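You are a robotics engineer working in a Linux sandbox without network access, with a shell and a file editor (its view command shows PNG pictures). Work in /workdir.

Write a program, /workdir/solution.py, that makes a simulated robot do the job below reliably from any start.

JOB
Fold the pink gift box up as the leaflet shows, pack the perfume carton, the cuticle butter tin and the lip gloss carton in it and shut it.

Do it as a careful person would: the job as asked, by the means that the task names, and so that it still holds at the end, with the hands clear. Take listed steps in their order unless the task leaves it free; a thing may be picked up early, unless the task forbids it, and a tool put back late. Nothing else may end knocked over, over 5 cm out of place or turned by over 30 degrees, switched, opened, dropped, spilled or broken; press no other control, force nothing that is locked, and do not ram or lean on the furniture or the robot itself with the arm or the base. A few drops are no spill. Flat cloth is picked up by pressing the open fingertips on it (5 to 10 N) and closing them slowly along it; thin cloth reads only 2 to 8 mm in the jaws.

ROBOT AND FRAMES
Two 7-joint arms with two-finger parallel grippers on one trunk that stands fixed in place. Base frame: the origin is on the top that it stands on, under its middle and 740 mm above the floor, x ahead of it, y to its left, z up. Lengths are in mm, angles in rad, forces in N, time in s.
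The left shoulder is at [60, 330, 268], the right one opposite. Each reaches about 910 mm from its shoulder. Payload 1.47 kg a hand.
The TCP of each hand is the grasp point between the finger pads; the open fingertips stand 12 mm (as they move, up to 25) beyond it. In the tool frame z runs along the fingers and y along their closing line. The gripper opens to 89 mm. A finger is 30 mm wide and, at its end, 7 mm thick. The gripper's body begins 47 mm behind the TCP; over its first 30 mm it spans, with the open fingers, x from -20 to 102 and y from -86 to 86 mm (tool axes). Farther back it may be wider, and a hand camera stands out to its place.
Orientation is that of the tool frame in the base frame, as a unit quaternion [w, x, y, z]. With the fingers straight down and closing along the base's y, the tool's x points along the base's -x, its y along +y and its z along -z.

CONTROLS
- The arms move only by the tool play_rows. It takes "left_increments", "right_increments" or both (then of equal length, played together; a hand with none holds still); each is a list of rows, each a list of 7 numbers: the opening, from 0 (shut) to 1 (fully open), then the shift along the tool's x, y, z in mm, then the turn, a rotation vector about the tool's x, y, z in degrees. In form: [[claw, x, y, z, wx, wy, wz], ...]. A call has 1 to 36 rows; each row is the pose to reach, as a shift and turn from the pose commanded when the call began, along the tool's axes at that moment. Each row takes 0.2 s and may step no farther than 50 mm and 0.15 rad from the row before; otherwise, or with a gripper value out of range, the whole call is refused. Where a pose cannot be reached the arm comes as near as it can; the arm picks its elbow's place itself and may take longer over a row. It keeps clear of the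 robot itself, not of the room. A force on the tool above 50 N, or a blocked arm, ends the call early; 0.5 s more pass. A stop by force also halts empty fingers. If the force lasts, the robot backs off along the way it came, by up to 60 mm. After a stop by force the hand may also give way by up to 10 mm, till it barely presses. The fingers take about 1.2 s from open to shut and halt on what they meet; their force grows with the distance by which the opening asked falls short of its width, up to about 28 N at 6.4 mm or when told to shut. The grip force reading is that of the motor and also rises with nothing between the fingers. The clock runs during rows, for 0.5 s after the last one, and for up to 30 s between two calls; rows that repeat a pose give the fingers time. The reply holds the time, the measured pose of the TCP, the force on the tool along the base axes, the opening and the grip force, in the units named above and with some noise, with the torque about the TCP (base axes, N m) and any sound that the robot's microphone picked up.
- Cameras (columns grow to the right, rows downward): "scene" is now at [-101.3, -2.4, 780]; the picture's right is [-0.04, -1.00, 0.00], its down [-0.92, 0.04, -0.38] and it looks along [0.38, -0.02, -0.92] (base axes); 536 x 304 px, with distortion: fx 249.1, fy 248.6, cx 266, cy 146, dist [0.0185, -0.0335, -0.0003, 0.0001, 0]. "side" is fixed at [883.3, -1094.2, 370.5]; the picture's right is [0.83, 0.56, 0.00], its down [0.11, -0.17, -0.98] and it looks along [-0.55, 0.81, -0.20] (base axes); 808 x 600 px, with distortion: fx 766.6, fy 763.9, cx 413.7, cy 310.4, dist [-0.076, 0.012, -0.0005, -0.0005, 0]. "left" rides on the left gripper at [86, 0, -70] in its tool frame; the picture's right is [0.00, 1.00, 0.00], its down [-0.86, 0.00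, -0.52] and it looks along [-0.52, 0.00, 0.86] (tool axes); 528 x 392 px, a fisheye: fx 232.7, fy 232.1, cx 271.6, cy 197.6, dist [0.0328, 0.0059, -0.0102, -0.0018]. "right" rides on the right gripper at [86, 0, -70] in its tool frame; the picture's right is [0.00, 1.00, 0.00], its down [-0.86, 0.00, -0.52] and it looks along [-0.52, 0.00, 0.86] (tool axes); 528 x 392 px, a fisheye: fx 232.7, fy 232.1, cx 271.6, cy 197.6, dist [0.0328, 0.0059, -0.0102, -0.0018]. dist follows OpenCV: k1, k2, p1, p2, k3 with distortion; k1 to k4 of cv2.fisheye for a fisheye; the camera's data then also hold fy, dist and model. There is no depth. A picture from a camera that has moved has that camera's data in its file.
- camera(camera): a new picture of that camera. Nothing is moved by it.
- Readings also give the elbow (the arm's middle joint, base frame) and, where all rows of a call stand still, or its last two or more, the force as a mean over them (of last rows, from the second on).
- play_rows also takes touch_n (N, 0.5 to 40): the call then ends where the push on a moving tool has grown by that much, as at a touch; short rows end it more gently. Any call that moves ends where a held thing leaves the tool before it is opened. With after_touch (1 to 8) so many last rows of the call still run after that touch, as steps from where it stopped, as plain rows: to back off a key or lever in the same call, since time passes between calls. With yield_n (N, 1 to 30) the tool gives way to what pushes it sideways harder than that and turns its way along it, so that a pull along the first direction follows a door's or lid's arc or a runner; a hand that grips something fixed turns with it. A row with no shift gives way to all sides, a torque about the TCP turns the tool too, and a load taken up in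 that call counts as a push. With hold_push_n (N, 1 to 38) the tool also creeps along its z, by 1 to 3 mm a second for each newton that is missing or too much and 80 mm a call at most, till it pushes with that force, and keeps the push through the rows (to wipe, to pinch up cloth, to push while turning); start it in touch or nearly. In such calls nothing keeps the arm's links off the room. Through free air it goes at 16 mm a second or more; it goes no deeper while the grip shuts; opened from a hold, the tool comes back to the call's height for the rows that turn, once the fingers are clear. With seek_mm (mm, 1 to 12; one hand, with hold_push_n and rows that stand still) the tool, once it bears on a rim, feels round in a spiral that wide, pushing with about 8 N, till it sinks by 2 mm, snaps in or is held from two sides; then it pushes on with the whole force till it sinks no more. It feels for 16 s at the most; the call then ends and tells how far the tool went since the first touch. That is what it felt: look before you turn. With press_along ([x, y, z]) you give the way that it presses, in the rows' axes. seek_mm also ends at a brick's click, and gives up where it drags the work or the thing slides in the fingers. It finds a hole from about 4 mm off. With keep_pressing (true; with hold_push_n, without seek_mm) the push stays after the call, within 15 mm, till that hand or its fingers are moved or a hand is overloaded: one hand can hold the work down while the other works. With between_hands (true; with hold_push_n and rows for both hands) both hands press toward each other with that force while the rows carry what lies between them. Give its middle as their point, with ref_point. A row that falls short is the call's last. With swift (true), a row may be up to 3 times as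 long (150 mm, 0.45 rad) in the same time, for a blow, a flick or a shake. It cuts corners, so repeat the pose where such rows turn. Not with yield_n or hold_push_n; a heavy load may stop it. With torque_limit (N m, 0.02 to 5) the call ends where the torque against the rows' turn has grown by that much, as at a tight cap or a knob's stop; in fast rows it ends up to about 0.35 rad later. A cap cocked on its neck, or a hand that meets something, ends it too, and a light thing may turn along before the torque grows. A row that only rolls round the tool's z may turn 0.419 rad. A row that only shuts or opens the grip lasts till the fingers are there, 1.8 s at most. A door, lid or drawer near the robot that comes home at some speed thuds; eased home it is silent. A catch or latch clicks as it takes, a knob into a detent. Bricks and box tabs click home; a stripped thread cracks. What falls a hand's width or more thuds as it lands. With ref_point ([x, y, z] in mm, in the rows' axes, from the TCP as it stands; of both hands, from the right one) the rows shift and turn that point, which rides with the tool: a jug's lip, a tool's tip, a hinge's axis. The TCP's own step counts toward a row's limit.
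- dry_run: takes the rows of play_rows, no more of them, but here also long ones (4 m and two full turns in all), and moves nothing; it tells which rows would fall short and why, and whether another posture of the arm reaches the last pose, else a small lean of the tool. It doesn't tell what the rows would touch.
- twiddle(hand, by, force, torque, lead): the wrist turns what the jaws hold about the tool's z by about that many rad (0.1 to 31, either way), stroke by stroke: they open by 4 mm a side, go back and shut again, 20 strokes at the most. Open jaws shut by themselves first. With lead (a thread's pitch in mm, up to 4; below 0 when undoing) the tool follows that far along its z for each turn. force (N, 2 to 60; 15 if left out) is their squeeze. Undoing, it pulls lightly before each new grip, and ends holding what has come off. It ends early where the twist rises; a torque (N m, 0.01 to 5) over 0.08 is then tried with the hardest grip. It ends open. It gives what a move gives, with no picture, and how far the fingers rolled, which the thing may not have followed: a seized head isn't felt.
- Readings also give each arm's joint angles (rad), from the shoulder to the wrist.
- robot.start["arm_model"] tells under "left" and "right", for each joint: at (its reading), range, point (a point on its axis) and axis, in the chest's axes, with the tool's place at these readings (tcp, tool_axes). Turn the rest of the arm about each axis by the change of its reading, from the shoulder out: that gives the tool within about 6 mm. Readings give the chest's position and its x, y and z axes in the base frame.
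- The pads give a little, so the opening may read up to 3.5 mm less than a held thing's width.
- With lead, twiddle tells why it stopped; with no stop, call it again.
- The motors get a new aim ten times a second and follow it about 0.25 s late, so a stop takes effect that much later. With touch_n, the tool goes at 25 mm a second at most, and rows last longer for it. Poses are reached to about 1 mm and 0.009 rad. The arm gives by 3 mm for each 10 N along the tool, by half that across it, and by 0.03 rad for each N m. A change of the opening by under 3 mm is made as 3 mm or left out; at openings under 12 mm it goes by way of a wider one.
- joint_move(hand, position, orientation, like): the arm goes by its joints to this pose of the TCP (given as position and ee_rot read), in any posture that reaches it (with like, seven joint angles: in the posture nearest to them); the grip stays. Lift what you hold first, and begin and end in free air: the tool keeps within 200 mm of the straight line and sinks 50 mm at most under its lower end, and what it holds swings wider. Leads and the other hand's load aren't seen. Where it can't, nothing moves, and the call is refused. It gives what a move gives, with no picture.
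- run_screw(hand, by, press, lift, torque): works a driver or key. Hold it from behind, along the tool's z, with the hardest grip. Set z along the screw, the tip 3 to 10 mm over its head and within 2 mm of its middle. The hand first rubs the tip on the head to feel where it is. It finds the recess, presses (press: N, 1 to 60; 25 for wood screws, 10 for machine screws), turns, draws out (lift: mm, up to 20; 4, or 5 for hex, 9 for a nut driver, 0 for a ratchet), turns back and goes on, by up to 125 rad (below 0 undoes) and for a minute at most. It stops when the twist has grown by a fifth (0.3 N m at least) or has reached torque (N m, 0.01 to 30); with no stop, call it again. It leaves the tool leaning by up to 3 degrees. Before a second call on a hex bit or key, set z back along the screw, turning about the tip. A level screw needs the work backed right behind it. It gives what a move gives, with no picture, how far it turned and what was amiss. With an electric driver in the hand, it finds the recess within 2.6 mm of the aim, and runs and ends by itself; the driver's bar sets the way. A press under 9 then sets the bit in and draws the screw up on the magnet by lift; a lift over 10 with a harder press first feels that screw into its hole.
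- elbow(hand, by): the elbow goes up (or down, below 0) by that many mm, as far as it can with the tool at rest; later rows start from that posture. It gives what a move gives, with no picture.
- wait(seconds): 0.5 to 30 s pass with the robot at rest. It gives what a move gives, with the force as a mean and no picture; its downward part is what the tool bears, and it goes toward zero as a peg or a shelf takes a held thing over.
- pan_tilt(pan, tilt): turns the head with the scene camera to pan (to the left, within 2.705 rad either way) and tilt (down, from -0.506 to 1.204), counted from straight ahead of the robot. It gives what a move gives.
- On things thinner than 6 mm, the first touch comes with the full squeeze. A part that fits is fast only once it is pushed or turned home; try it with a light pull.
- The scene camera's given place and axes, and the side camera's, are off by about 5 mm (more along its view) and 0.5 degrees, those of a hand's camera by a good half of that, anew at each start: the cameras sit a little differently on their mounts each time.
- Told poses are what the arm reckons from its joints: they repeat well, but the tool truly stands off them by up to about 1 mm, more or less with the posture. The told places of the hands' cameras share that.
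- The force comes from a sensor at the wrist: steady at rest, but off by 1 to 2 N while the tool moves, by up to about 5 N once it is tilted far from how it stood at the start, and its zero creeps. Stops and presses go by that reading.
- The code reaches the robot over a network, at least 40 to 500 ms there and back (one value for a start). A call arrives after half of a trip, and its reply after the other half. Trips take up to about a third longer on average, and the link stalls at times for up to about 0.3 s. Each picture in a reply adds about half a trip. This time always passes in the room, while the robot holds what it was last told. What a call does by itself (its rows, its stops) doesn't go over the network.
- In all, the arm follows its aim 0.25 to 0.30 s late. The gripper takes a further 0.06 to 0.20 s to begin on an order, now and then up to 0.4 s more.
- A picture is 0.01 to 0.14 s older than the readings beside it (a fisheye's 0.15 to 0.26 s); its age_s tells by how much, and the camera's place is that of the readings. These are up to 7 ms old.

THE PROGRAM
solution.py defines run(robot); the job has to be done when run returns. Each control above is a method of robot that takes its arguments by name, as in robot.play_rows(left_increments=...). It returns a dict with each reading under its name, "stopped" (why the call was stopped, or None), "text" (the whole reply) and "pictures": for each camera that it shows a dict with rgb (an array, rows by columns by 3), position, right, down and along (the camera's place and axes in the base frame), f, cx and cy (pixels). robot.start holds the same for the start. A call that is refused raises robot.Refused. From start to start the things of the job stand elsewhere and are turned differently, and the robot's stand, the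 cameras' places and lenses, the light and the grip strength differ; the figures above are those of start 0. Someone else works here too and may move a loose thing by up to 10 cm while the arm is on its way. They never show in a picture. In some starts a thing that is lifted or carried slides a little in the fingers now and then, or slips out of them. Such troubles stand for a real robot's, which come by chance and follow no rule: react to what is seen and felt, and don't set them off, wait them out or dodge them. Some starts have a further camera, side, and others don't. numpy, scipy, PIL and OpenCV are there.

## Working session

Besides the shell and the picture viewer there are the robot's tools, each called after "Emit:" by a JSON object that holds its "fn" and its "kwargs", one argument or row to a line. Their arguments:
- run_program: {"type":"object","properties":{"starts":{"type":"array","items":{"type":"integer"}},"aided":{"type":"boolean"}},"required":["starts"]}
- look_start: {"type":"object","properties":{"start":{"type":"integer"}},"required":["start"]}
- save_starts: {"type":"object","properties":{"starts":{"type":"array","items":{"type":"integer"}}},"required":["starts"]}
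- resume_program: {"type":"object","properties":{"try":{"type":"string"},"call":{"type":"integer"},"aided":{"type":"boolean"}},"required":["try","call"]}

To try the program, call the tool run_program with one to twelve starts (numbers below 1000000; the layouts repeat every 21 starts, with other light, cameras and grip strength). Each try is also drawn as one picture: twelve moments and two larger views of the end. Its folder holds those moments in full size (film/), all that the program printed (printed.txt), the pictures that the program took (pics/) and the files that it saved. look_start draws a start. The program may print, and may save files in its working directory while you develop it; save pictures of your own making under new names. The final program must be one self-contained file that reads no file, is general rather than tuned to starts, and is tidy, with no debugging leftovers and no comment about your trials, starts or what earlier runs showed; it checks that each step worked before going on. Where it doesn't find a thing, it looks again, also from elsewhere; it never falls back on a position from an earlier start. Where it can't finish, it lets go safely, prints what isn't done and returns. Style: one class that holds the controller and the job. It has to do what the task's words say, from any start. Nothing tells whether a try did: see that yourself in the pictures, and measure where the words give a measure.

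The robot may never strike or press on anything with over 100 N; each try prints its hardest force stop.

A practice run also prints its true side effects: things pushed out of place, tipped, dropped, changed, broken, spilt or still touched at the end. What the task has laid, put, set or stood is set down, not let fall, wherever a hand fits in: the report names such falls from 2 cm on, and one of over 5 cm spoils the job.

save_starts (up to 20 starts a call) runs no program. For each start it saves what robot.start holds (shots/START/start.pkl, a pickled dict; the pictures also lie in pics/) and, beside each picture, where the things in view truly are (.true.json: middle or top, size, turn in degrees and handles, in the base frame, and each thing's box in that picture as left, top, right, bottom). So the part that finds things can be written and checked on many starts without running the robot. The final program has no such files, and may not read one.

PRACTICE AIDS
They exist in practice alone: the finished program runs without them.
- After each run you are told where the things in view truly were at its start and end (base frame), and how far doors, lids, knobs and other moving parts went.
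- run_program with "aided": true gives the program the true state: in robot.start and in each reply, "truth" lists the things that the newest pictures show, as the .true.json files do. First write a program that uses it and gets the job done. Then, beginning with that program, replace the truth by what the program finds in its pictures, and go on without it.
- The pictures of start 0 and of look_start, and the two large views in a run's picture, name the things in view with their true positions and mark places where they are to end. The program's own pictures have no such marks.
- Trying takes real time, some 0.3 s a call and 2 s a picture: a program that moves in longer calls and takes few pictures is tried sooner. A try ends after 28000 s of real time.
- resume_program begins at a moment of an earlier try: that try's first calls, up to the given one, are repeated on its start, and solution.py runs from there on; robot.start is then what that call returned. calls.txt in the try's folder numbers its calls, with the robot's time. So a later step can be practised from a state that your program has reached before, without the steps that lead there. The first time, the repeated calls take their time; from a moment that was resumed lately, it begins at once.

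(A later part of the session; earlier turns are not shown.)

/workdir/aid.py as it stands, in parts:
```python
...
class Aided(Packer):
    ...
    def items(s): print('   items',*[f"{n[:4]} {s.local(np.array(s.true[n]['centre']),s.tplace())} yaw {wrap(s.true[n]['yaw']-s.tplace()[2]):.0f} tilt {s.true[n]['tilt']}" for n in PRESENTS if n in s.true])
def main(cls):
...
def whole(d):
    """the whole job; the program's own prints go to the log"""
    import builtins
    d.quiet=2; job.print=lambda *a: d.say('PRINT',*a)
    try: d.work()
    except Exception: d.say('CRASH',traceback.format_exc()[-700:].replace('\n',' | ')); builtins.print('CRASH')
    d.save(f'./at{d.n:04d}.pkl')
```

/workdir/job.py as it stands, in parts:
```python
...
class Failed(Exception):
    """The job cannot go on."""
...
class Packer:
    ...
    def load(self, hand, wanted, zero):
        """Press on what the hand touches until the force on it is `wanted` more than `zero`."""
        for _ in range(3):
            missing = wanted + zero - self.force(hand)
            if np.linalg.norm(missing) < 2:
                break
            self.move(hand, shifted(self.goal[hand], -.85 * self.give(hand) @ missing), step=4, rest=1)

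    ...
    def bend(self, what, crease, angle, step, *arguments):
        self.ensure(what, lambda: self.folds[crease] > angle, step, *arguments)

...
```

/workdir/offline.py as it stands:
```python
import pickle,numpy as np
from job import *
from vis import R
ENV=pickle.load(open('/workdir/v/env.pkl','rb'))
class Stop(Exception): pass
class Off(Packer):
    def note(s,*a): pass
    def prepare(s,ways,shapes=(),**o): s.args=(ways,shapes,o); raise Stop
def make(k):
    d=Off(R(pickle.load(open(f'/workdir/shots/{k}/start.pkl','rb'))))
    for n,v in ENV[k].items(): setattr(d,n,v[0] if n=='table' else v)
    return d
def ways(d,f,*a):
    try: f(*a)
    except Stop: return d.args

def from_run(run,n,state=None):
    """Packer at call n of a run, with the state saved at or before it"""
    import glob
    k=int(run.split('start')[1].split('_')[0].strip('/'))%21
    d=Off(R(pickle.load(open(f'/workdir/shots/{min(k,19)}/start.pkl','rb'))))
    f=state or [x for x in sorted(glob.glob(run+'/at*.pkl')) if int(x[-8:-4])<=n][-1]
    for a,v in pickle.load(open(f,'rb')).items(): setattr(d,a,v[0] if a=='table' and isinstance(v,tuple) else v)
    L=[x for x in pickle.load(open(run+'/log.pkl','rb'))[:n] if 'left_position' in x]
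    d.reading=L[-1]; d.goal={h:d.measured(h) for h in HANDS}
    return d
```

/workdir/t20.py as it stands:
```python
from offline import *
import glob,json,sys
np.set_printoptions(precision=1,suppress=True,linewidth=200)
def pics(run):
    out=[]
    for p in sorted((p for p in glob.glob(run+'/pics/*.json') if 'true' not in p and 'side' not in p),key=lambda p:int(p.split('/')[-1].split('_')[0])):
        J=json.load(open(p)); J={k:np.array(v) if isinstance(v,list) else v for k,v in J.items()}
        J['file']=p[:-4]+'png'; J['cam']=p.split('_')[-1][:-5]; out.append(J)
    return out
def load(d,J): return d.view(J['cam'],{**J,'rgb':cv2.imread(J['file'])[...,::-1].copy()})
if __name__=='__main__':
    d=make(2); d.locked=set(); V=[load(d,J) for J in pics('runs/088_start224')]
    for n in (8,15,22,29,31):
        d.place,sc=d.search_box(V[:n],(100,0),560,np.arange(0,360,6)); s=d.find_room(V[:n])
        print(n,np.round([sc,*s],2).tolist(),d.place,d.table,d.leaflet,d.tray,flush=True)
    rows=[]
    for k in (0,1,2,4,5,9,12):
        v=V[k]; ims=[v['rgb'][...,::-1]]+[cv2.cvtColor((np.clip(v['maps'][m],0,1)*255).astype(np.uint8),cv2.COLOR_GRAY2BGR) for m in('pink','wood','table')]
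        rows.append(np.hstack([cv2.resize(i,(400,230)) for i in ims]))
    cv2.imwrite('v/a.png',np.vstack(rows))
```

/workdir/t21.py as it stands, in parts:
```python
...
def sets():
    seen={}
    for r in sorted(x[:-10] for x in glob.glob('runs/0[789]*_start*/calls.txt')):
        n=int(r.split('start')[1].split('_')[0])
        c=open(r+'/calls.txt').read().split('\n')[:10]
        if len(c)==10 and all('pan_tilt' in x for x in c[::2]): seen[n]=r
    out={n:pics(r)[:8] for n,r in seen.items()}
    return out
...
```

```bash
cd /workdir; export OMP_NUM_THREADS=1; python - <<'E'
from t21 import *
S=sets()
for n in (0,21,50): print(n,[J['file'].replace('runs/','') for J in S[n]])
E
for r in 088_start216 088_start223 088_start217 088_start228; do echo $r; cat runs/$r/printed.txt | cut -c1-200; done; grep -n -i "stop" runs/088_start217/calls.txt | head
```

```text
0 ['071_start0/pics/674_left.png', '071_start0/pics/681_right.png', '071_start0/pics/686_right.png', '071_start0/pics/696_right.png', '071_start0/pics/702_right.png', '071_start0/pics/703_right.png', '071_start0/pics/705_right.png', '071_start0/pics/709_right.png']
21 ['078_start21/pics/409_right.png', '078_start21/pics/411_left.png', '078_start21/pics/450_right.png', '078_start21/pics/453_left.png', '078_start21/pics/457_right.png', '078_start21/pics/458_left.png', '078_start21/pics/462_left.png', '078_start21/pics/470_left.png']
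50 ['081_start50/pics/418_left.png', '081_start50/pics/419_left.png', '081_start50/pics/420_right.png', '081_start50/pics/422_left.png', '081_start50/pics/432_left.png', '081_start50/pics/434_left.png', '081_start50/pics/471_right.png', '081_start50/pics/475_left.png']
088_start216
Trying again to fold the front wall up: stopped in row 4 (right hand): the force on the tool passed its limit at 50 N (the readings are from after the stop); the commanded pose is now the measured one
The box is folded, packed and shut.
088_start223
Trying again to fold the front wall up: stopped in row 7 (left hand): the force on the tool passed its limit at 50 N (the readings are from after the stop); the commanded pose is now the measured one
The box is folded, packed and shut.
088_start217
Trying again to fold the front wall up: the left hand fell short
Trying again to fold the front wall up: stopped in row 2 (right hand): the force on the tool passed its limit at 51 N (the readings are from after the stop) (hand on the other arm); the commanded pose
Trying again to roll a side wall in: the box is not where it was
The box is folded, packed and shut.
088_start228
Trying again to fold the front wall up: the left hand fell short
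Trying again to bend the tuck flap: there is no free way for the right hand
Trying again to fold the back wall up: there is no free way for the right hand
Trying again to turn a front ear in: there is no free way for the right hand
Trying again to fold a wing of the lid: the left hand fell short
The box is folded, packed and shut.
```

```bash
cd /workdir; for r in 088_start216 088_start223 088_start217; do echo $r; head -230 runs/$r/calls.txt | awk '{printf "%s:%s%s ", $1, int($2), substr($4,1,1); if (NF>4) printf "[%s] ", $5}'; echo; done; ls -a runs/088_start216; grep -l "passed its limit" runs/0[78]*/full.txt; grep -h -B3 "passed its limit" runs/08[3-7]*/full.txt | cut -c1-200 | head -50
```

```text
088_start216
1:2p 2:3c 3:5p 4:6c 5:8p 6:9c 7:11p 8:12c 9:14p 10:14c 11:19p 12:28p 13:31p 14:33j 15:33c 16:41p 17:43j 18:43c 19:52p 20:55p 21:57j 22:57c 23:66p 24:69p 25:70c 26:77p 27:79p 28:79c 29:86p 30:87p 31:87c 32:92p 33:94p 34:94c 35:103p 36:104p 37:110p 38:112j 39:113p 40:115p 41:117p 42:119p 43:123p 44:124p 45:125p 46:130p 47:131p 48:131c 49:137p 50:139j 51:140p 52:142p 53:145p 54:146p 55:149p 56:151p 57:152p 58:157p 59:158p 60:159c 61:167p 62:168p 63:173p 64:175p 65:178p 66:180p 67:184p 68:185p 69:187p 70:188c 71:196p 72:197p 73:200p 74:202p 75:207p 76:209p 77:213p 78:215p 79:215c 80:220p 81:221p 82:225p 83:226p 84:228p 85:231p 86:233p 87:237p 88:238p 89:240p 90:241c 91:246p 92:249p 93:251p 94:252p 95:255p 96:257p 97:263p 98:265p 99:266c 100:271p 101:273j 102:274p 103:280p 104:281j 105:283p 106:285p 107:287p 108:290p 109:292p 110:293c 111:297p 112:299p 113:300p 114:303p 115:305p 116:307p 117:308p 118:310p 119:314p 120:316p 121:316c 122:325p 123:327j 124:328p 125:333p 126:335p 127:336p 128:339p 129:341p 130:346p 131:348p 132:353p 133:354j 134:356p 135:356c 136:362p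 137:364j 138:365p 139:370p 140:372j 141:373p 142:375p 143:378p 144:379p 145:383p 146:384p 147:386p 148:390p 149:391p 150:392c 151:396p 152:398p 153:403p 154:405j 155:407p 156:409p 157:411p 158:415p 159:417p 160:418p 161:419c 162:425p 163:426j 164:428p 165:433p 166:433c 167:435p 168:438p 169:441p 170:446p 171:448p 172:450p 173:452p 174:453p 175:455p 176:457p 177:464p 178:472w 179:476p 180:477p 181:483p 182:489p 183:490p 184:491c 185:496p 186:497j 187:498c 188:514p 189:515p 190:517j 191:518c 192:519p 193:522p 194:524p 195:527p 196:529p 197:530p 198:536p 199:537c 200:541p 201:547p 202:548p 203:549c 204:551p 205:553p 206:557p 207:558p 208:561p 209:562p 210:565p 211:569w 212:570p 213:572p 214:578p 215:579p 216:586p 217:588j 218:588c 219:590c 220:594p 221:595c 222:604p 223:606j 224:607p 225:608c 226:609p 227:612p 228:614p 229:622p 230:624p 
088_start223
1:3p 2:3c 3:5p 4:5c 5:7p 6:7c 7:9p 8:10c 9:12p 10:12c 11:16p 12:24p 13:28p 14:28c 15:36p 16:36c 17:43p 18:45j 19:45c 20:54p 21:55p 22:55c 23:59p 24:60p 25:60c 26:68p 27:69j 28:69c 29:74p 30:75p 31:75c 32:84p 33:85p 34:86p 35:89p 36:90p 37:92p 38:94p 39:98p 40:98c 41:108p 42:113p 43:115p 44:116p 45:118p 46:120p 47:122p 48:123p 49:125p 50:129p 51:134p 52:135p 53:135c 54:140p 55:141p 56:143p 57:145p 58:149p 59:150p 60:151p 61:152c 62:156p 63:158p 64:160p 65:162p 66:164p 67:165p 68:166p 69:167c 70:173p 71:174p 72:177p 73:178p 74:181p 75:183p 76:184c 77:188p 78:189p 79:190p 80:193p 81:194p 82:196p 83:198p 84:199c 85:203p 86:204p 87:207p 88:208p 89:211p 90:212p 91:213c 92:217p 93:219p 94:221p 95:222p 96:225p 97:226p 98:227c 99:232p 100:233p 101:234p 102:237p 103:238p 104:244p 105:245p 106:251p 107:251c 108:255p 109:257p 110:258p 111:260p 112:262p 113:264p 114:265p 115:267p 116:268c 117:272p 118:273p 119:274p 120:276p 121:278p 122:281p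 123:282p 124:284p 125:288p 126:288c 127:292p 128:293p 129:296p 130:297p 131:301p 132:302p 133:304p 134:305c 135:309p 136:310p 137:311p 138:314p 139:315p 140:319p 141:321p 142:322c 143:326p 144:327p 145:330p 146:331p 147:335p 148:336p 149:338p 150:343p 151:344j 152:345p 153:346c 154:350p 155:351j 156:352p 157:354p 158:356p 159:358p 160:363p 161:364p 162:366p 163:366c 164:371p 165:372j 166:377p 167:377c 168:379p 169:381p 170:384p 171:389p 172:391p 173:392p 174:394p 175:395p 176:397p 177:403p 178:412w 179:415p 180:416p 181:422p 182:423p 183:428p 184:430j 185:430c 186:434p 187:435c 188:447p 189:448p 190:448c 191:449p 192:451p 193:453p 194:460p 195:462p 196:463p 197:464c 198:471p 199:472p 200:480p 201:483p 202:484j 203:488p 204:489p 205:489c 206:491p 207:493p 208:496p 209:498p 210:499p 211:501p 212:502p 213:503p 214:505p 215:509w 216:510p 217:512p 218:517p 219:519p 220:519c 221:523p 222:523c 223:533p 224:534p 225:538p 226:539j 227:539c 228:540p 229:543p 230:545p 
088_start217
1:2p 2:2c 3:4p 4:4c 5:6p 6:6c 7:8p 8:8c 9:10p 10:10c 11:14p 12:22p 13:23p 14:23c 15:29p 16:29c 17:36p 18:37p 19:43p 20:44j 21:45p 22:45c 23:46c 24:51p 25:51c 26:60p 27:62p 28:63p 29:63c 30:71p 31:72p 32:72c 33:76p 34:76c 35:78p 36:78c 37:83p 38:85j 39:86p 40:86c 41:91p 42:92p 43:92c 44:97p 45:98p 46:102p 47:103p 48:107p 49:113p 50:120p 51:126p 52:127p 53:130p 54:132p 55:137p 56:138p 57:138c 58:139c 59:140p 60:140c 61:145p 62:146p 63:146c 64:150p 65:150c 66:165p 67:166j 68:167p 69:170p 70:171p 71:174p 72:175p 73:181p 74:182p 75:186p 76:186c 77:190p 78:191p 79:194p 80:195p 81:200p 82:201p 83:205p 84:210p 85:212j 86:213p 87:213c 88:217p 89:218p 90:220p 91:222p 92:226p 93:228p 94:233p 95:235j 96:235c 97:242p 98:243p 99:248p 100:249p 101:251p 102:253p 103:255p 104:259p 105:261p 106:265p 107:266j 108:267p 109:267c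 110:274p 111:275p 112:277p 113:279p 114:280p 115:285p 116:287p 117:290p 118:291p 119:292c 120:297p 121:299j 122:300p 123:307p 124:309p 125:310j 126:311p 127:313p 128:315p 129:316p 130:321p 131:322p 132:326p 133:326c 134:330p 135:331p 136:332p 137:332c 138:344p 139:345p 140:350p 141:351j 142:352p 143:353p 144:356p 145:357p 146:361p 147:362p 148:366p 149:366c 150:370p 151:371p 152:376p 153:377p 154:380p 155:381p 156:384p 157:385p 158:386p 159:390p 160:392j 161:392c 162:398p 163:399p 164:400p 165:401c 166:414p 167:415p 168:420p 169:421p 170:422p 171:424p 172:426p 173:431p 174:433p 175:438p 176:439p 177:439c 178:445p 179:446p 180:451p 181:452j 182:453p 183:454c 184:455p 185:457p 186:460p 187:465p 188:467p 189:468p 190:470p 191:471p 192:472p 193:473p 194:475p 195:481p 196:490w 197:493p 198:494p 199:501p 200:502p 201:506p 202:508j 203:509p 204:509c 205:510c 206:515p 207:516p 208:516c 209:535p 210:536p 211:539p 212:540p 213:540c 214:541p 215:544p 216:545p 217:549p 218:550p 219:551p 220:560p 221:562p 222:562c 223:568p 224:569j 225:574p 226:575p 227:575c 228:576p 229:579p 230:581p 
.
..
calls.txt
film
film.png
pics
printed.txt
solution.py
runs/072_start21/full.txt
runs/072_start27/full.txt
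runs/072_start29/full.txt
runs/072_start31/full.txt
runs/074_start21/full.txt
runs/086_start66/full.txt
runs/086_start67/full.txt
runs/087_start125/full.txt
#793 [2873/181] shut 66 7.7 | tuck=103 front=88 | l[ 1.  0. 20.] r[ 0.  6. 16.] [ 301. -199.   90.]
#794 [2876/181] shut 71 8.6 | tuck=100 lid=58 front=85 | l[ 2.  0. 20.] r[-3.  8. 22.] [ 305. -200.   92.]
#795 [2878/181] shut 76 12.7 |  | l[ 2. -1. 21.] r[-3. 12. 29.] [ 310. -199.   95.]
#796 [2880/181]   ! stopped in row 3 (right hand): the force on the tool passed its limit at 53 N (the readings are from after the stop); the commanded pose is now the me
#796 [2880/181]* PRINT Trying again to bring the lid down: stopped in row 3 (right hand): the force on the tool passed its limit at 53 N (the readings are from after the stop); the commanded pose is n
--
#738 [2799/167] shut 66 3.1 | tuck=105 front=89 | l[ 2. -0. 20.] r[0. 2. 3.] [ 301. -198.   90.]
#739 [2803/167] shut 71 8.7 | tuck=100 lid=58 front=85 | l[ 2. -1. 19.] r[-4.  9. 21.] [ 305. -198.   92.]
#740 [2806/167] shut 76 13.5 |  | l[ 2. -2. 18.] r[-7. 12. 31.] [ 311. -198.   95.]
#741 [2809/167]   ! stopped in row 3 (right hand): the force on the tool passed its limit at 52 N (the readings are from after the stop); the commanded pose is now the me
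#741 [2809/167]* PRINT Trying again to bring the lid down: stopped in row 3 (right hand): the force on the tool passed its limit at 52 N (the readings are from after the stop); the commanded pose is n
--
#813 [3004/190] 29.8 left [ 186.5 -263.8  498.9] (1, -10)
#813 [3007/194] carry 0.7 [ 260. -280.  450.]
#816 [3022/194]*  confirm left 0.17 36 err u+32.6 v-7.1 y+8.8 back=90-4 lid=29+9 tuck=103-19 fe-=90-6 be-=90-5
#817 [3025/194]   ! stopped in row 1 (left hand): the force on the tool passed its limit at 50 N (the readings are from after the stop); the commanded pose is now the mea
#817 [3025/194]* PRINT Trying again to bring the lid down: stopped in row 1 (left hand): the force on the tool passed its limit at 50 N (the readings are from after the stop); the commanded pose is no
--
#427 [1352/93] square left [ 0.3 -0.7  0.   2.9  0.4  1.   1.6] [0.18, -0.709, 0.14, 2.927, 0.227, 0.911, 1.724] | back=71 | l[-0. -0.  0.] r[ 0. -0. -0.] [240. 181.  90.]
#428 [1353/93]  confirm left 0.83 56 err u-0.1 v-0.9 y+0.4 tuck=25-5 fe+=82+3 fe-=81+4
#433 [1369/93] square right [ 1.  -0.2  0.   2.7  0.2  0.6  2.3] [0.853, -0.19, 0.086, 2.74, 0.031, 0.592, 2.475] | front=90 | l[-0. -0.  0.] r[ 0. -0. -0.] [240. 182.  90.]
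#436 [1375/93]   ! stopped in row 6 (right hand): the force on the tool passed its limit at 50 N (the readings are from after the stop); the commanded pose is now the me
#436 [1375/93]* PRINT Trying again to bend a side flap: stopped in row 6 (right hand): the force on the tool passed its limit at 50 N (the readings are from after the stop); the commanded pose is now 
```

```bash
cd /workdir; cat > solution.py <<'E'
import sys; sys.path.insert(0,'/workdir')
from aid import *
class Short(Aided):
    def fold_tray(s):
        s.bend('fold the front wall up', 'front', 74, s.fold_front)
        if s.leaflet[0]>200:
            s.bend('bend the tuck flap', 'tuck', 14, s.lift_tuck)
            s.bend('fold the back wall up', 'back', 72, s.fold_back)
            s.bend(f'turn a front ear in', ('front ear', 1), 68, s.fold_ear, 1, -1)
        raise Failed('enough')
@main(Short)
def run(d):
    whole(d)
E
```

```text
(no output)
```

Emit:
{"fn": "run_program", "kwargs": {
  "starts": [216,223,217,228],
  "aided": true
}}

```text
start 216: the program ran to its end; ended at 454 s after 166 calls; force stops 0; side effects: none; picture: runs/090_start216/film.png
truly, at the start (base frame, mm): pink gift box middle [144.0, -140.0, 2.0], turned 71.0 degrees; perfume carton middle [428.0, 42.0, 13.0], turned 142.0 degrees; pink gift box inside top [140.0, -139.0, 3.0], turned 71.0 degrees; cuticle butter tin middle [477.0, 106.0, 13.0], turned 142.0 degrees; lip gloss carton middle [386.0, -13.0, 13.0], turned 142.0 degrees; present tray middle [434.0, 50.0, 5.0], turned 142.0 degrees; pink gift box front wall middle [224.0, -169.0, 2.0], turned to 0.0 degrees (shut 90.0, open 0.0); pink gift box left front ear middle [185.0, -276.0, 2.0], turned to -0.0 degrees (shut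 90.0, open 0.0); pink gift box right inner wall middle [208.0, 43.0, 2.0], turned to 0.0 degrees (shut 90.0, open 0.0); pink gift box right front ear middle [261.0, -61.0, 2.0], turned to -0.0 degrees (shut 90.0, open 0.0); pink gift box right wall top middle [197.0, 10.0, 2.0], turned to 0.0 degrees (shut 90.0, open 0.0); pink gift box right outer wall middle [185.0, -22.0, 2.0], turned to -0.0 degrees (shut 90.0, open 0.0); pink gift box left outer wall middle [102.0, -258.0, 2.0], turned to -0.0 degrees (shut 90.0, open 0.0); pink gift box left wall top middle [90.0, -291.0, 2.0], turned to 0.0 degrees (shut 90.0, open 0.0); pink gift box right back ear middle [102.0, -5.0, 2.0], turned to 0.0 degrees (shut 90.0, open 0.0); pink gift box left inner wall middle [79.0, -323.0, 2.0], turned to 0.0 degrees (shut 90.0, open 0.0)
truly, at the end (base frame, mm): pink gift box middle [195.0, -138.0, 2.0], turned 143.0 degrees; perfume carton middle [428.0, 42.0, 13.0], turned 142.0 degrees; pink gift box inside top [192.0, -141.0, 3.0], turned 143.0 degrees; cuticle butter tin middle [477.0, 106.0, 13.0], turned 142.0 degrees; lip gloss carton middle [386.0, -13.0, 13.0], turned 142.0 degrees; pink gift box left front ear middle [321.0, -159.0, 31.0], turned to -1.1 degrees (shut 90.0, open 0.0); pink gift box left inner wall middle [350.0, -254.0, 2.0], turned to -0.0 degrees (shut 90.0, open 0.0); pink gift box left wall top middle [323.0, -233.0, 2.0], turned to 0.0 degrees (shut 90.0, open 0.0); pink gift box left outer wall middle [295.0, -212.0, 2.0], turned to 0.0 degrees (shut 90.0, open 0.0); pink gift box left back ear middle [236.0, -273.0, 2.0], turned to 0.3 degrees (shut 90.0, open 0.0); pink gift box front wall middle [229.0, -91.0, 33.0], turned to 83.3 degrees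 (shut 90.0, open 0.0); present tray middle [434.0, 50.0, 5.0], turned 142.0 degrees; pink gift box left lid wing middle [178.0, -336.0, 2.0], turned to 0.4 degrees (shut 90.0, open 0.0); pink gift box back wall middle [144.0, -206.0, 2.0], turned to 0.0 degrees (shut 90.0, open 0.0); pink gift box lid middle [93.0, -273.0, 2.0], turned to -0.0 degrees (shut 90.0, open 0.0); pink gift box right front ear middle [138.0, -23.0, 31.0], turned to -1.1 degrees (shut 90.0, open 0.0)
truly, parts that move: pink gift box front wall turns from 90 (shut) to 0 (open) degrees: 0 at the start, 0 to 140.7 on the way, 83.3 at the end; pink gift box left front ear turns from 90 (shut) to 0 (open) degrees: -0 at the start, -12 to 0.2 on the way, -1.1 at the end; pink gift box right inner wall turns from 90 (shut) to 0 (open) degrees: 0 at the start, 0 to 0 on the way, -0 at the end; pink gift box right front ear turns from 90 (shut) to 0 (open) degrees: -0 at the start, -12 to 0.4 on the way, -1.1 at the end; pink gift box right wall top turns from 90 (shut) to 0 (open) degrees: 0 at the start, 0 to 0.2 on the way, 0 at the end; pink gift box right outer wall turns from 90 (shut) to 0 (open) degrees: -0 at the start, -0 to 0.4 on the way, 0 at the end; pink gift box left outer wall turns from 90 (shut) to 0 (open) degrees: -0 at the start, -0 to 0.2 on the way, 0 at the end; pink gift box left wall top turns from 90 (shut) to 0 (open) degrees: 0 at the start, 0 to 0.1 on the way, 0 at the end

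start 223: the program ran to its end; ended at 294 s after 125 calls; force stops 0; side effects: none; picture: runs/090_start223/film.png
truly, at the start (base frame, mm): pink gift box middle [152.0, -106.0, 2.0], turned 107.0 degrees; perfume carton middle [224.0, 256.0, 13.0], turned 180.0 degrees; pink gift box inside top [148.0, -108.0, 3.0], turned 107.0 degrees; cuticle butter tin middle [225.0, 336.0, 13.0], turned 180.0 degrees; lip gloss carton middle [223.0, 186.0, 13.0], turned 180.0 degrees; pink gift box front wall middle [234.0, -82.0, 2.0], turned to 0.0 degrees (shut 90.0, open 0.0); pink gift box left front ear middle [265.0, -191.0, 2.0], turned to -0.0 degrees (shut 90.0, open 0.0); pink gift box right front ear middle [200.0, 27.0, 2.0], turned to -0.0 degrees (shut 90.0, open 0.0); present tray middle [224.0, 266.0, 5.0], turned 180.0 degrees; pink gift box left outer wall middle [188.0, -226.0, 2.0], turned to -0.0 degrees (shut 90.0, open 0.0); pink gift box left wall top middle [198.0, -260.0, 2.0], turned to 0.0 degrees (shut 90.0, open 0.0); pink gift box right outer wall middle [116.0, 13.0, 2.0], turned to -0.0 degrees (shut 90.0, open 0.0); pink gift box left inner wall middle [208.0, -292.0, 2.0], turned to 0.0 degrees (shut 90.0, open 0.0); pink gift box right wall top middle [106.0, 47.0, 2.0], turned to 0.0 degrees (shut 90.0, open 0.0)
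truly, at the end (base frame, mm): pink gift box middle [165.0, -59.0, 2.0], turned 146.0 degrees; perfume carton middle [224.0, 256.0, 13.0], turned 180.0 degrees; pink gift box inside top [163.0, -62.0, 3.0], turned 146.0 degrees; cuticle butter tin middle [225.0, 336.0, 13.0], turned 180.0 degrees; lip gloss carton middle [223.0, 186.0, 13.0], turned 180.0 degrees; pink gift box left front ear middle [292.0, -75.0, 31.0], turned to -1.0 degrees (shut 90.0, open 0.0); pink gift box left inner wall middle [326.0, -167.0, 2.0], turned to 0.0 degrees (shut 90.0, open 0.0); pink gift box left wall top middle [298.0, -148.0, 2.0], turned to 0.0 degrees (shut 90.0, open 0.0); pink gift box left outer wall middle [269.0, -129.0, 2.0], turned to 0.0 degrees (shut 90.0, open 0.0); pink gift box left back ear middle [213.0, -192.0, 2.0], turned to 0.3 degrees (shut 90.0, open 0.0); pink gift box front wall middle [197.0, -11.0, 33.0], turned to 84.0 degrees (shut 90.0, open 0.0); pink gift box left lid wing middle [158.0, -258.0, 2.0], turned to 0.3 degrees (shut 90.0, open 0.0); pink gift box back wall middle [117.0, -130.0, 2.0], turned to 0.0 degrees (shut 90.0, open 0.0); present tray middle [224.0, 266.0, 5.0], turned 180.0 degrees; pink gift box lid middle [71.0, -199.0, 2.0], turned to -0.0 degrees (shut 90.0, open 0.0); pink gift box right front ear middle [103.0, 52.0, 31.0], turned to -1.0 degrees (shut 90.0, open 0.0)
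truly, parts that move: pink gift box front wall turns from 90 (shut) to 0 (open) degrees: 0 at the start, 0 to 142 on the way, 84 at the end; pink gift box left front ear turns from 90 (shut) to 0 (open) degrees: -0 at the start, -14.7 to 0.5 on the way, -1 at the end; pink gift box right front ear turns from 90 (shut) to 0 (open) degrees: -0 at the start, -14.7 to 0.1 on the way, -1 at the end; pink gift box left outer wall turns from 90 (shut) to 0 (open) degrees: -0 at the start, -0 to 0.2 on the way, 0 at the end; pink gift box left wall top turns from 90 (shut) to 0 (open) degrees: 0 at the start, 0 to 0 on the way, 0 at the end; pink gift box right outer wall turns from 90 (shut) to 0 (open) degrees: -0 at the start, -0 to 0.1 on the way, 0.1 at the end; pink gift box left inner wall turns from 90 (shut) to 0 (open) degrees: 0 at the start, 0 to 0 on the way, 0 at the end; pink gift box right wall top turns from 90 (shut) to 0 (open) degrees: 0 at the start, 0 to 0 on the way, 0 at the end

start 217: the program ran to its end; ended at 790 s after 311 calls; force stops 0; side effects: none; picture: runs/090_start217/film.png
truly, at the start (base frame, mm): pink gift box middle [42.0, -169.0, 2.0], turned -84.0 degrees; perfume carton middle [57.0, -566.0, 13.0], turned -173.0 degrees; pink gift box inside top [46.0, -169.0, 3.0], turned -84.0 degrees; cuticle butter tin middle [48.0, -487.0, 13.0], turned -173.0 degrees; lip gloss carton middle [65.0, -636.0, 13.0], turned -173.0 degrees; present tray middle [56.0, -556.0, 5.0], turned -173.0 degrees; pink gift box tuck flap middle [290.0, -142.0, 2.0], turned to -0.0 degrees (shut 90.0, open 0.0); gift box leaflet middle [442.0, -303.0, 133.0], turned -93.0 degrees; pink gift box left lid wing middle [200.0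, -46.0, 2.0], turned to 0.0 degrees (shut 90.0, open 0.0); pink gift box lid middle [211.0, -151.0, 2.0], turned to -0.0 degrees (shut 90.0, open 0.0); pink gift box left back ear middle [114.0, -47.0, 2.0], turned to 0.0 degrees (shut 90.0, open 0.0); pink gift box right lid wing middle [222.0, -255.0, 2.0], turned to 0.0 degrees (shut 90.0, open 0.0); pink gift box back wall middle [127.0, -160.0, 2.0], turned to -0.0 degrees (shut 90.0, open 0.0); pink gift box right inner wall middle [63.0, -362.0, 2.0], turned to 0.0 degrees (shut 90.0, open 0.0)
truly, at the end (base frame, mm): pink gift box middle [403.0, -83.0, 2.0], turned 166.0 degrees; perfume carton middle [57.0, -566.0, 13.0], turned -173.0 degrees; pink gift box inside top [402.0, -87.0, 3.0], turned 166.0 degrees; cuticle butter tin middle [48.0, -487.0, 13.0], turned -173.0 degrees; lip gloss carton middle [65.0, -636.0, 13.0], turned -173.0 degrees; pink gift box tuck flap middle [381.0, -170.0, 191.0], turned to 27.7 degrees (shut 90.0, open 0.0); pink gift box lid middle [383.0, -164.0, 113.0], turned to 0.7 degrees (shut 90.0, open 0.0); pink gift box left lid wing middle [484.0, -190.0, 113.0], turned to 0.4 degrees (shut 90.0, open 0.0); pink gift box right lid wing middle [281.0, -137.0, 113.0], turned to 0.1 degrees (shut 90.0, open 0.0); pink gift box front wall middle [418.0, -27.0, 32.0], turned to 82.7 degrees (shut 90.0, open 0.0); pink gift box left front ear middle [528.0, -55.0, 31.0], turned to -1.0 degrees (shut 90.0, open 0.0); pink gift box back wall middle [388.0, -143.0, 32.0], turned to 74.9 degrees (shut 90.0, open 0.0); pink gift box left back ear middle [498.0, -171.0, 31.0], turned to -0.9 degrees (shut 90.0, open 0.0); pink gift box right front ear middle [321.0, -26.0, 34.0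], turned to 80.7 degrees (shut 90.0, open 0.0); pink gift box left outer wall middle [524.0, -114.0, 2.0], turned to 0.1 degrees (shut 90.0, open 0.0); pink gift box left wall top middle [558.0, -123.0, 2.0], turned to -0.1 degrees (shut 90.0, open 0.0)
truly, parts that move: pink gift box tuck flap turns from 90 (shut) to 0 (open) degrees: -0 at the start, -0 to 53.8 on the way, 27.7 at the end; pink gift box left lid wing turns from 90 (shut) to 0 (open) degrees: 0 at the start, 0 to 0.5 on the way, 0.4 at the end; pink gift box lid turns from 90 (shut) to 0 (open) degrees: -0 at the start, -0 to 14.6 on the way, 0.7 at the end; pink gift box left back ear turns from 90 (shut) to 0 (open) degrees: 0 at the start, -8.8 to 0.4 on the way, -0.9 at the end; pink gift box right lid wing turns from 90 (shut) to 0 (open) degrees: 0 at the start, 0 to 0.3 on the way, 0.1 at the end; pink gift box back wall turns from 90 (shut) to 0 (open) degrees: -0 at the start, -0.1 to 140.4 on the way, 74.9 at the end; pink gift box right inner wall turns from 90 (shut) to 0 (open) degrees: 0 at the start, 0 to 0 on the way, -0 at the end; pink gift box right back ear turns from 90 (shut) to 0 (open) degrees: 0 at the start, -1 to 0.3 on the way, -0.9 at the end

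start 228: the program ran to its end; ended at 731 s after 279 calls; force stops 0; side effects: none; picture: runs/090_start228/film.png
truly, at the start (base frame, mm): pink gift box middle [55.0, -163.0, 2.0], turned -83.0 degrees; perfume carton middle [92.0, -523.0, 13.0], turned -71.0 degrees; pink gift box inside top [59.0, -163.0, 3.0], turned -83.0 degrees; cuticle butter tin middle [16.0, -549.0, 13.0], turned -71.0 degrees; lip gloss carton middle [158.0, -501.0, 13.0], turned -71.0 degrees; gift box leaflet middle [434.0, -154.0, 133.0], turned -81.0 degrees; pink gift box tuck flap middle [303.0, -135.0, 2.0], turned to -0.0 degrees (shut 90.0, open 0.0); pink gift box left lid wing middle [211.0, -39.0, 2.0], turned to 0.0 degrees (shut 90.0, open 0.0); pink gift box lid middle [223.0, -144.0, 2.0], turned to -0.0 degrees (shut 90.0, open 0.0); pink gift box right lid wing middle [235.0, -248.0, 2.0], turned to 0.0 degrees (shut 90.0, open 0.0); pink gift box left back ear middle [125.0, -41.0, 2.0], turned to 0.0 degrees (shut 90.0, open 0.0); pink gift box back wall middle [140.0, -153.0, 2.0], turned to -0.0 degrees (shut 90.0, open 0.0); present tray middle [83.0, -527.0, 5.0], turned -71.0 degrees; pink gift box right back ear middle [151.0, -267.0, 2.0], turned to 0.0 degrees (shut 90.0, open 0.0); pink gift box left outer wall middle [41.0, -39.0, 2.0], turned to -0.0 degrees (shut 90.0, open 0.0)
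truly, at the end (base frame, mm): pink gift box middle [403.0, -78.0, 2.0], turned 166.0 degrees; perfume carton middle [92.0, -523.0, 13.0], turned -71.0 degrees; pink gift box inside top [402.0, -82.0, 3.0], turned 166.0 degrees; cuticle butter tin middle [16.0, -549.0, 13.0], turned -71.0 degrees; lip gloss carton middle [158.0, -501.0, 13.0], turned -71.0 degrees; pink gift box tuck flap middle [382.0, -163.0, 192.0], turned to 25.6 degrees (shut 90.0, open 0.0); pink gift box left lid wing middle [485.0, -183.0, 114.0], turned to 0.3 degrees (shut 90.0, open 0.0); pink gift box lid middle [383.0, -157.0, 114.0], turned to 0.7 degrees (shut 90.0, open 0.0); pink gift box left front ear middle [528.0, -50.0, 31.0], turned to -0.8 degrees (shut 90.0, open 0.0); pink gift box front wall middle [418.0, -22.0, 32.0], turned to 82.7 degrees (shut 90.0, open 0.0); pink gift box right lid wing middle [281.0, -131.0, 114.0], turned to 0.2 degrees (shut 90.0, open 0.0); pink gift box left back ear middle [498.0, -166.0, 31.0], turned to -1.0 degrees (shut 90.0, open 0.0); pink gift box back wall middle [388.0, -138.0, 32.0], turned to 75.8 degrees (shut 90.0, open 0.0); pink gift box left outer wall middle [525.0, -109.0, 2.0], turned to 0.1 degrees (shut 90.0, open 0.0); pink gift box right front ear middle [322.0, -21.0, 34.0], turned to 82.4 degrees (shut 90.0, open 0.0); pink gift box left wall top middle [558.0, -118.0, 2.0], turned to -0.7 degrees (shut 90.0, open 0.0)
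truly, parts that move: pink gift box tuck flap turns from 90 (shut) to 0 (open) degrees: -0 at the start, -0 to 50.1 on the way, 25.6 at the end; pink gift box left lid wing turns from 90 (shut) to 0 (open) degrees: 0 at the start, 0 to 0.3 on the way, 0.3 at the end; pink gift box lid turns from 90 (shut) to 0 (open) degrees: -0 at the start, -0 to 15 on the way, 0.7 at the end; pink gift box right lid wing turns from 90 (shut) to 0 (open) degrees: 0 at the start, 0 to 0.5 on the way, 0.2 at the end; pink gift box left back ear turns from 90 (shut) to 0 (open) degrees: 0 at the start, -10 to 0.4 on the way, -1 at the end; pink gift box back wall turns from 90 (shut) to 0 (open) degrees: -0 at the start, -0.1 to 141 on the way, 75.8 at the end; pink gift box right back ear turns from 90 (shut) to 0 (open) degrees: 0 at the start, -1 to 0.8 on the way, -1 at the end; pink gift box left outer wall turns from 90 (shut) to 0 (open) degrees: -0 at the start, -0 to 0.3 on the way, 0.1 at the end
```

```bash
cd /workdir; for n in 216 223 217 228; do echo == $n; grep "\*" runs/090_start$n/full.txt | cut -c1-250; done
```

```text
== 216
#10 [18/1]* survey [0.91, 1.23, 1.2, 2.41] [-57.4   7.8  44.7] [-92.5  28.5  44.6] [444.7  55.   52.3] [ 148. -136.   72.]
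#164 [567/29]* PRINT Stopped: enough. Not done: fold the box up, pack the presents, shut the box, tidy up.
== 223
#10 [15/1]* survey [1.07, 1.16, 1.21, 2.08] [-98.  -83.6  89.5] [-138.5   -8.4   80.1] [227.5 268.4  89.7] [ 156. -104.  108.]
#123 [409/28]* PRINT Stopped: enough. Not done: fold the box up, pack the presents, shut the box, tidy up.
== 217
#10 [18/1]* survey [0.88, 1.01, 1.2, 2.36] [ 288.1 -213.8  270. ] [ 341.5 -297.   266.9] [  59.9 -554.5   96.2] [  36. -176.  276.]
#44 [115/9]*  leaflet 0.59 3 [ 346.4 -297.1  267.8] [ 345.6 -297.9  267. ] 0
#67 [181/11]*  leaflet 0.64 3 [ 350.4 -550.   271.1] [ 350.5 -548.   270. ] 0
#218 [748/59]* route right inf
#218 [748/59]* PRINT Trying again to fold the back wall up: there is no free way for the right hand
#262 [937/78]* route left 5.1
#263 [938/78]*   ! left hand out of reach, approached as far as the arm can: row 5 (row 5: the arm is stretched; short by 9.0 mm and 0.035 rad)
#263 [938/78]* PRINT Trying again to turn a front ear in: the left hand fell short
#311 [1068/89]* PRINT Stopped: enough. Not done: fold the box up, pack the presents, shut the box, tidy up.
== 228
#10 [19/1]* survey [0.88, 1.0, 1.24, 2.46] [ 288.9 -214.7  270.2] [ 336.5 -166.5  278.4] [  87.1 -525.3   18.9] [  60. -160.  276.]
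#46 [122/9]*  leaflet 0.42 3 [ 338.3 -167.1  278.8] [ 338.7 -169.1  279. ] 0
#73 [213/12]*  leaflet 0.72 3 [ 348.6 -548.6  270. ] [ 346.5 -549.   270. ] 0
#254 [906/65]* look 1 0.71 [401. -81. 165.] err u-0.1 v-3.8 y+0.8 
#279 [984/69]* PRINT Stopped: enough. Not done: fold the box up, pack the presents, shut the box, tidy up.
```

```bash
cd /workdir; export OMP_NUM_THREADS=1; grep "^#2[01][0-9] \|^#2[56][0-9] " runs/090_start217/full.txt | cut -c1-200; python - <<'E'
import pickle,numpy as np
np.set_printoptions(precision=2,suppress=True,linewidth=200)
L=pickle.load(open('runs/090_start217/log.pkl','rb'))
for i in list(range(212,222))+list(range(256,266)):
    r=L[i]
    if 'left_position' in r: print(i+1,[ (np.round(r[h+'_position']).tolist()) for h in('left','right')], np.round(r['left_joint angles'],1).tolist(), np.round(r['right_joint angles'],1).tolist())
E
cat why.py
```

```text
#215 [728/52]  view right 0.79 0.79 159 err u-0.8 v-2.6 y+0.2 
#216 [731/53]  view left 0.84 0.90 309 err u-0.0 v-2.1 y-0.2 
#216 [731/53] look 2 0.84 [439.  48. 149.] err u-0.0 v-2.1 y-0.2 tuck=27-1
#216 [731/53] STEP fold the back wall up
#216 [731/53] 138.7 left [440.1  49.8 148.8] None
#216 [737/58] carry 0.7 [300. -20. 180.]
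#218 [748/59]* route right inf
#218 [748/59]* PRINT Trying again to fold the back wall up: there is no free way for the right hand
#251 [898/68]  view right 0.86 0.86 140 err u+0.9 v+0.1 y+0.5 
#253 [906/70]  view left 0.87 0.86 279 err u+1.7 v-0.7 y+0.4 
#255 [912/71] square right [ 0.5 -0.7  0.   2.6  0.3  1.2 -0.2] [0.365, -0.677, 0.138, 2.644, 0.093, 1.173, -0.086] | lid=1 back=81 be-=-1 | l[-0. -0.  0.] r[ 1.  1. -1.] [518.  -1. 104.]
#258 [920/71] square left [0.4 0.7 0.  1.2 0.4 1.4 1.7] [0.777, 0.586, -0.091, 1.164, 0.044, 1.389, 1.913] |  | l[-0. -0.  0.] r[ 1.  1. -1.] [518.  -1. 104.]
#260 [923/73]  view left 0.89 0.89 381 err u+1.2 v-0.8 y+0.4 tuck=28+4
#260 [923/73] look 3 0.89 [518.  -1. 104.] err u+1.2 v-0.8 y+0.4 back=81+0 lid=1-2 tuck=28+4 be+=-1-1 w+=0+0 be-=-1-1 w-=0-0
#260 [923/73] STEP turn a front ear in
#260 [923/73] 135.0 right [518.5   0.4 104.4] None
#260 [928/77] carry 0.4 [400. -80. 165.]
#262 [937/78]* route left 5.1
#263 [938/78]*   ! left hand out of reach, approached as far as the arm can: row 5 (row 5: the arm is stretched; short by 9.0 mm and 0.035 rad)
#263 [938/78]* PRINT Trying again to turn a front ear in: the left hand fell short
#267 [946/79]  view right 0.88 0.88 164 err u-0.2 v-0.2 y+0.4 tuck=28+4
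#268 [947/79]  view left 0.82 0.73 295 err u+1.1 v-0.2 y+0.4 tuck=28+4
#268 [947/79] look 2 0.82 [518.  -1. 104.] err u+1.1 v-0.2 y+0.4 tuck=28+4
#268 [947/79] STEP turn a front ear in
#268 [947/79] 138.1 right [517.9   0.1 104.4] None
#268 [951/83] carry 0.4 [400. -80. 165.]
213 [[456.0, -66.0, 360.0], [340.0, -140.0, 202.0]] [0.7, 0.3, 0.1, 1.3, -0.0, 1.6, 0.0] [0.4, -0.7, 0.0, 2.8, 0.4, 0.7, 2.3]
214 [[456.0, -66.0, 360.0], [338.0, -139.0, 202.0]] [0.7, 0.3, 0.1, 1.3, -0.0, 1.6, 0.0] [0.4, -0.7, 0.1, 2.8, 0.4, 0.7, 2.3]
217 [[545.0, 50.0, 429.0], [338.0, -139.0, 202.0]] [0.5, 0.5, 0.0, 0.8, -0.0, 1.9, 0.0] [0.4, -0.7, 0.1, 2.8, 0.4, 0.7, 2.3]
218 [[545.0, 50.0, 430.0], [338.0, -139.0, 202.0]] [0.5, 0.5, 0.0, 0.8, -0.0, 1.8, 0.0] [0.4, -0.7, 0.1, 2.8, 0.4, 0.7, 2.3]
219 [[545.0, 50.0, 430.0], [322.0, -167.0, 270.0]] [0.5, 0.5, 0.0, 0.8, -0.0, 1.8, 0.0] [0.4, -0.9, 0.0, 2.8, 0.3, 1.0, 2.3]
221 [[507.0, 72.0, 109.0], [322.0, -166.0, 270.0]] [0.6, 0.3, -0.0, 2.0, 0.0, 0.8, -0.0] [0.4, -0.9, 0.0, 2.8, 0.3, 1.0, 2.3]
257 [[538.0, -84.0, 251.0], [302.0, -190.0, 220.0]] [1.2, 0.7, -0.7, 1.2, 0.4, 1.4, 1.7] [0.4, -0.7, 0.1, 2.6, 0.1, 1.2, -0.1]
258 [[538.0, -85.0, 252.0], [302.0, -190.0, 220.0]] [0.8, 0.6, -0.1, 1.2, 0.0, 1.4, 1.9] [0.4, -0.7, 0.1, 2.6, 0.1, 1.2, -0.1]
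259 [[538.0, -85.0, 250.0], [302.0, -190.0, 220.0]] [0.8, 0.6, -0.1, 1.2, 0.1, 1.4, 1.9] [0.4, -0.7, 0.1, 2.6, 0.1, 1.2, -0.1]
261 [[546.0, 50.0, 430.0], [302.0, -190.0, 220.0]] [0.5, 0.5, 0.1, 0.8, -0.1, 1.8, 0.0] [0.4, -0.7, 0.1, 2.6, 0.1, 1.2, -0.1]
262 [[545.0, 50.0, 430.0], [302.0, -190.0, 220.0]] [0.5, 0.5, 0.1, 0.8, -0.1, 1.9, 0.0] [0.4, -0.7, 0.1, 2.6, 0.1, 1.2, -0.1]
263 [[460.0, -55.0, 401.0], [302.0, -190.0, 220.0]] [0.8, 0.8, 0.1, 0.3, -0.3, 2.2, -0.3] [0.4, -0.7, 0.1, 2.6, 0.1, 1.2, -0.1]
264 [[460.0, -54.0, 401.0], [302.0, -190.0, 294.0]] [0.8, 0.8, 0.1, 0.3, -0.3, 2.2, -0.3] [0.4, -0.7, 0.1, 2.4, 0.1, 1.4, -0.1]
265 [[460.0, -54.0, 401.0], [336.0, -192.0, 341.0]] [0.8, 0.8, 0.1, 0.3, -0.3, 2.2, -0.3] [0.8, -0.8, -0.3, 2.4, -0.2, 1.3, -1.7]
266 [[460.0, -54.0, 401.0], [336.0, -192.0, 339.0]] [0.8, 0.8, 0.1, 0.3, -0.3, 2.2, -0.3] [0.8, -0.8, -0.3, 2.5, -0.2, 1.3, -1.7]
from offline import *
def arm_terms(d,hand,pose):
    balls,roll,strain=d.posture(hand,pose); c,r=balls[:-4,:3],balls[:-4,3]
    return dict(p=pose.p.round(),strain=round(float(strain),1),roll=int(roll),wall=int((d.off_walls(c)-r).min()),leaf=int((d.off_leaflet(c,d.leaflet)-r).min()),post=int(d.gap(balls[:-4],POST)),own=int(d.gap(balls[:16],balls[-7:])),col=int(d.gap(balls[:20],COLUMN[OTHER[hand]])),tray=int((d.off_tray(c)-r).min()),cost=round(float(d.arm_cost(hand,pose)[0]),1)),balls
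def fmt(t): return ' '.join(f'{k}={v}' for k,v in t.items())
def explain(d,ways,shapes,place):
    place=np.array(place,float); (c,),((way,hand),)=d.rate(ways,shapes,place[None]); pts=np.vstack([box_points({**d.folds,**s}) for s in ({},*shapes)]); w=spread(pts,place)
    print('cost %.1f'%c,hand,way.get('tag'),'box %.1f'%d.box_cost(pts,place[None])[0],'feet',d.off_edges(spread(grid((-75,75),(-40,40)),place)).min().round(),'wall',d.off_walls(w).min().round(),'leaf',d.off_leaflet(w,d.leaflet).min().round(),'tray',d.off_tray(w).min().round())
    hb=None
    if way.get('hold'): t,hb=arm_terms(d,OTHER[hand],placed(way['hold'],place)); print(' hold',fmt(t))
    W=way['work']
    for k in sorted(set(np.linspace(0,len(W)-1,6).round().astype(int))):
        P=placed(W[k],place); t,b=arm_terms(d,hand,P); print(' ',k,fmt(t),'gap',hb is not None and (int(min(d.gap(b[13:],hb),d.gap(b,hb[13:]))),int(d.gap(b[:13],hb[:13]))),'edge',int(d.off_edges(P.p)))
def show_route(d,hand,target,other=None):
    way,c=d.route(hand,target,other); print('cost',c)
    ob=other and d.posture(OTHER[hand],other)[0]
    for P in way: t,b=arm_terms(d,hand,P); print(fmt(t),other and int(d.gap(b,ob)))
def plot(d,places=(),s=.35):
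    im=np.full((int(1400*s),int(1500*s),3),255,np.uint8); px=lambda P:np.c_[(750-P[:,1])*s,(850-P[:,0])*s].round().astype(np.int32)
    poly=lambda o,pl,c:cv2.polylines(im,[px(spread(np.c_[o,np.zeros(len(o))],pl))],True,c,1)
    poly(rectangle(*TABLE),d.table,(0,120,200)); poly(np.array(rectangle(420,152))+[0,76],d.leaflet,(255,0,0)); poly(rectangle(*TRAY),d.tray,(0,0,0))
    for c in ((0,0),(60,330),(60,-330)): cv2.circle(im,tuple(map(int,px(np.array([c]))[0])),int(55*s),(90,90,90),1)
    for pl,c in zip([d.place,*places],[(200,0,255),(0,160,0),(255,120,0),(0,0,0)]):
        for n,(*_,o) in PANELS.items(): poly(o,pl,c)
    return im
```

```bash
cd /workdir; cat > solution.py <<'E'
import sys,pickle; sys.path.insert(0,'/workdir')
def run(robot):
    s=robot.start
    pickle.dump({k:v for k,v in s.items() if k not in('pictures','truth')},open('r.pkl','wb'))
    print(s['text'][:1100])
    robot.camera(camera='scene')
    try: robot.camera(camera='side')
    except Exception: pass
E
```

```text
(no output)
```

Emit:
{"fn": "resume_program", "kwargs": {
  "try": "088_start217",
  "call": 160,
  "aided": true
}}

```text
start 217: the program ran to its end; ended at 392 s after 2 calls; force stops 0; side effects: none; picture: runs/091_start217/film.png
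truly, at the start (base frame, mm): pink gift box middle [42.0, -169.0, 2.0], turned -84.0 degrees; perfume carton middle [57.0, -566.0, 13.0], turned -173.0 degrees; pink gift box inside top [46.0, -169.0, 3.0], turned -84.0 degrees; cuticle butter tin middle [48.0, -487.0, 13.0], turned -173.0 degrees; lip gloss carton middle [65.0, -636.0, 13.0], turned -173.0 degrees; present tray middle [56.0, -556.0, 5.0], turned -173.0 degrees; pink gift box tuck flap middle [290.0, -142.0, 2.0], turned to -0.0 degrees (shut 90.0, open 0.0); gift box leaflet middle [442.0, -303.0, 133.0], turned -93.0 degrees; pink gift box left lid wing middle [200.0, -46.0, 2.0], turned to 0.0 degrees (shut 90.0, open 0.0); pink gift box lid middle [211.0, -151.0, 2.0], turned to -0.0 degrees (shut 90.0, open 0.0); pink gift box left back ear middle [114.0, -47.0, 2.0], turned to 0.0 degrees (shut 90.0, open 0.0); pink gift box right lid wing middle [222.0, -255.0, 2.0], turned to 0.0 degrees (shut 90.0, open 0.0); pink gift box back wall middle [127.0, -160.0, 2.0], turned to -0.0 degrees (shut 90.0, open 0.0); pink gift box right inner wall middle [63.0, -362.0, 2.0], turned to 0.0 degrees (shut 90.0, open 0.0)
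truly, at the end (base frame, mm): pink gift box middle [392.0, -45.0, 2.0], turned 110.0 degrees; perfume carton middle [57.0, -566.0, 13.0], turned -173.0 degrees; pink gift box inside top [388.0, -47.0, 3.0], turned 110.0 degrees; cuticle butter tin middle [48.0, -487.0, 13.0], turned -173.0 degrees; lip gloss carton middle [65.0, -636.0, 13.0], turned -173.0 degrees; pink gift box left back ear middle [352.0, -181.0, 2.0], turned to 0.0 degrees (shut 90.0, open 0.0); pink gift box back wall middle [311.0, -75.0, 2.0], turned to 0.0 degrees (shut 90.0, open 0.0); pink gift box left outer wall middle [434.0, -163.0, 2.0], turned to -0.0 degrees (shut 90.0, open 0.0); pink gift box left lid wing middle [268.0, -202.0, 2.0], turned to 0.1 degrees (shut 90.0, open 0.0); pink gift box left wall top middle [446.0, -195.0, 2.0], turned to 0.0 degrees (shut 90.0, open 0.0); pink gift box lid middle [232.0, -103.0, 2.0], turned to 0.0 degrees (shut 90.0, open 0.0); pink gift box left inner wall middle [458.0, -228.0, 2.0], turned to 0.0 degrees (shut 90.0, open 0.0); pink gift box left front ear middle [510.0, -123.0, 2.0], turned to 0.1 degrees (shut 90.0, open 0.0); pink gift box front wall middle [472.0, -16.0, 2.0], turned to 0.0 degrees (shut 90.0, open 0.0); pink gift box right back ear middle [274.0, 33.0, 2.0], turned to 0.0 degrees (shut 90.0, open 0.0); pink gift box tuck flap middle [157.0, -131.0, 2.0], turned to 0.4 degrees (shut 90.0, open 0.0)
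truly, parts that move: pink gift box tuck flap turns from 90 (shut) to 0 (open) degrees: -0 at the start, -0 to 0.4 on the way, 0.4 at the end; pink gift box left lid wing turns from 90 (shut) to 0 (open) degrees: 0 at the start, 0 to 0.5 on the way, 0.1 at the end; pink gift box lid turns from 90 (shut) to 0 (open) degrees: -0 at the start, -0 to -0 on the way, 0 at the end; pink gift box left back ear turns from 90 (shut) to 0 (open) degrees: 0 at the start, 0 to 0.4 on the way, 0 at the end; pink gift box right lid wing turns from 90 (shut) to 0 (open) degrees: 0 at the start, 0 to 0.4 on the way, 0.1 at the end; pink gift box back wall turns from 90 (shut) to 0 (open) degrees: -0 at the start, -0 to -0 on the way, 0 at the end; pink gift box right inner wall turns from 90 (shut) to 0 (open) degrees: 0 at the start, 0 to 0 on the way, 0 at the end; pink gift box right back ear turns from 90 (shut) to 0 (open) degrees: 0 at the start, -0.1 to 0.4 on the way, 0 at the end
t: 392.0
left_position: [346.6, -133.5, 217.5]
left_ee_rot: [0.061, -0.704, 0.705, 0.062]
left_wrist_force: [0.6, -0.3, 0.0]
left_moment: [0.04, 0.07, 0.01]
left_opening: 88.7
left_gripper_force: 0.0
left_joint angles: [1.019, 0.386, 0.044, 1.543, -0.103, 1.368, -0.485]
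left_elbow: [141.0, 193.1, 520.0]
right_position: [484.3, -84.9, 429.5]
right_ee_rot: [0.001, 0.965, 0.261, 0.002]
right_wrist_force: [-0.6, 0.7, -0.9]
right_moment: [-0.09, -0.09, 0.01]
right_opening: 88.7
right_gripper_force: 0.1
right_joint angles: [0.55, 0.108, -0.026, 1.33, 0.0, 1.7, -0.003]
right_elbow: [132.0, -287.3, 553.8]
chest position: [-0.1, -0.0, 267.8]
chest axes: [[1.0, 0.0, 0.0], [0.0, 1.0, 0.0], [0.0, 0.0, 1.0]]
head pan, tilt: [-1.007, 1.0]
```

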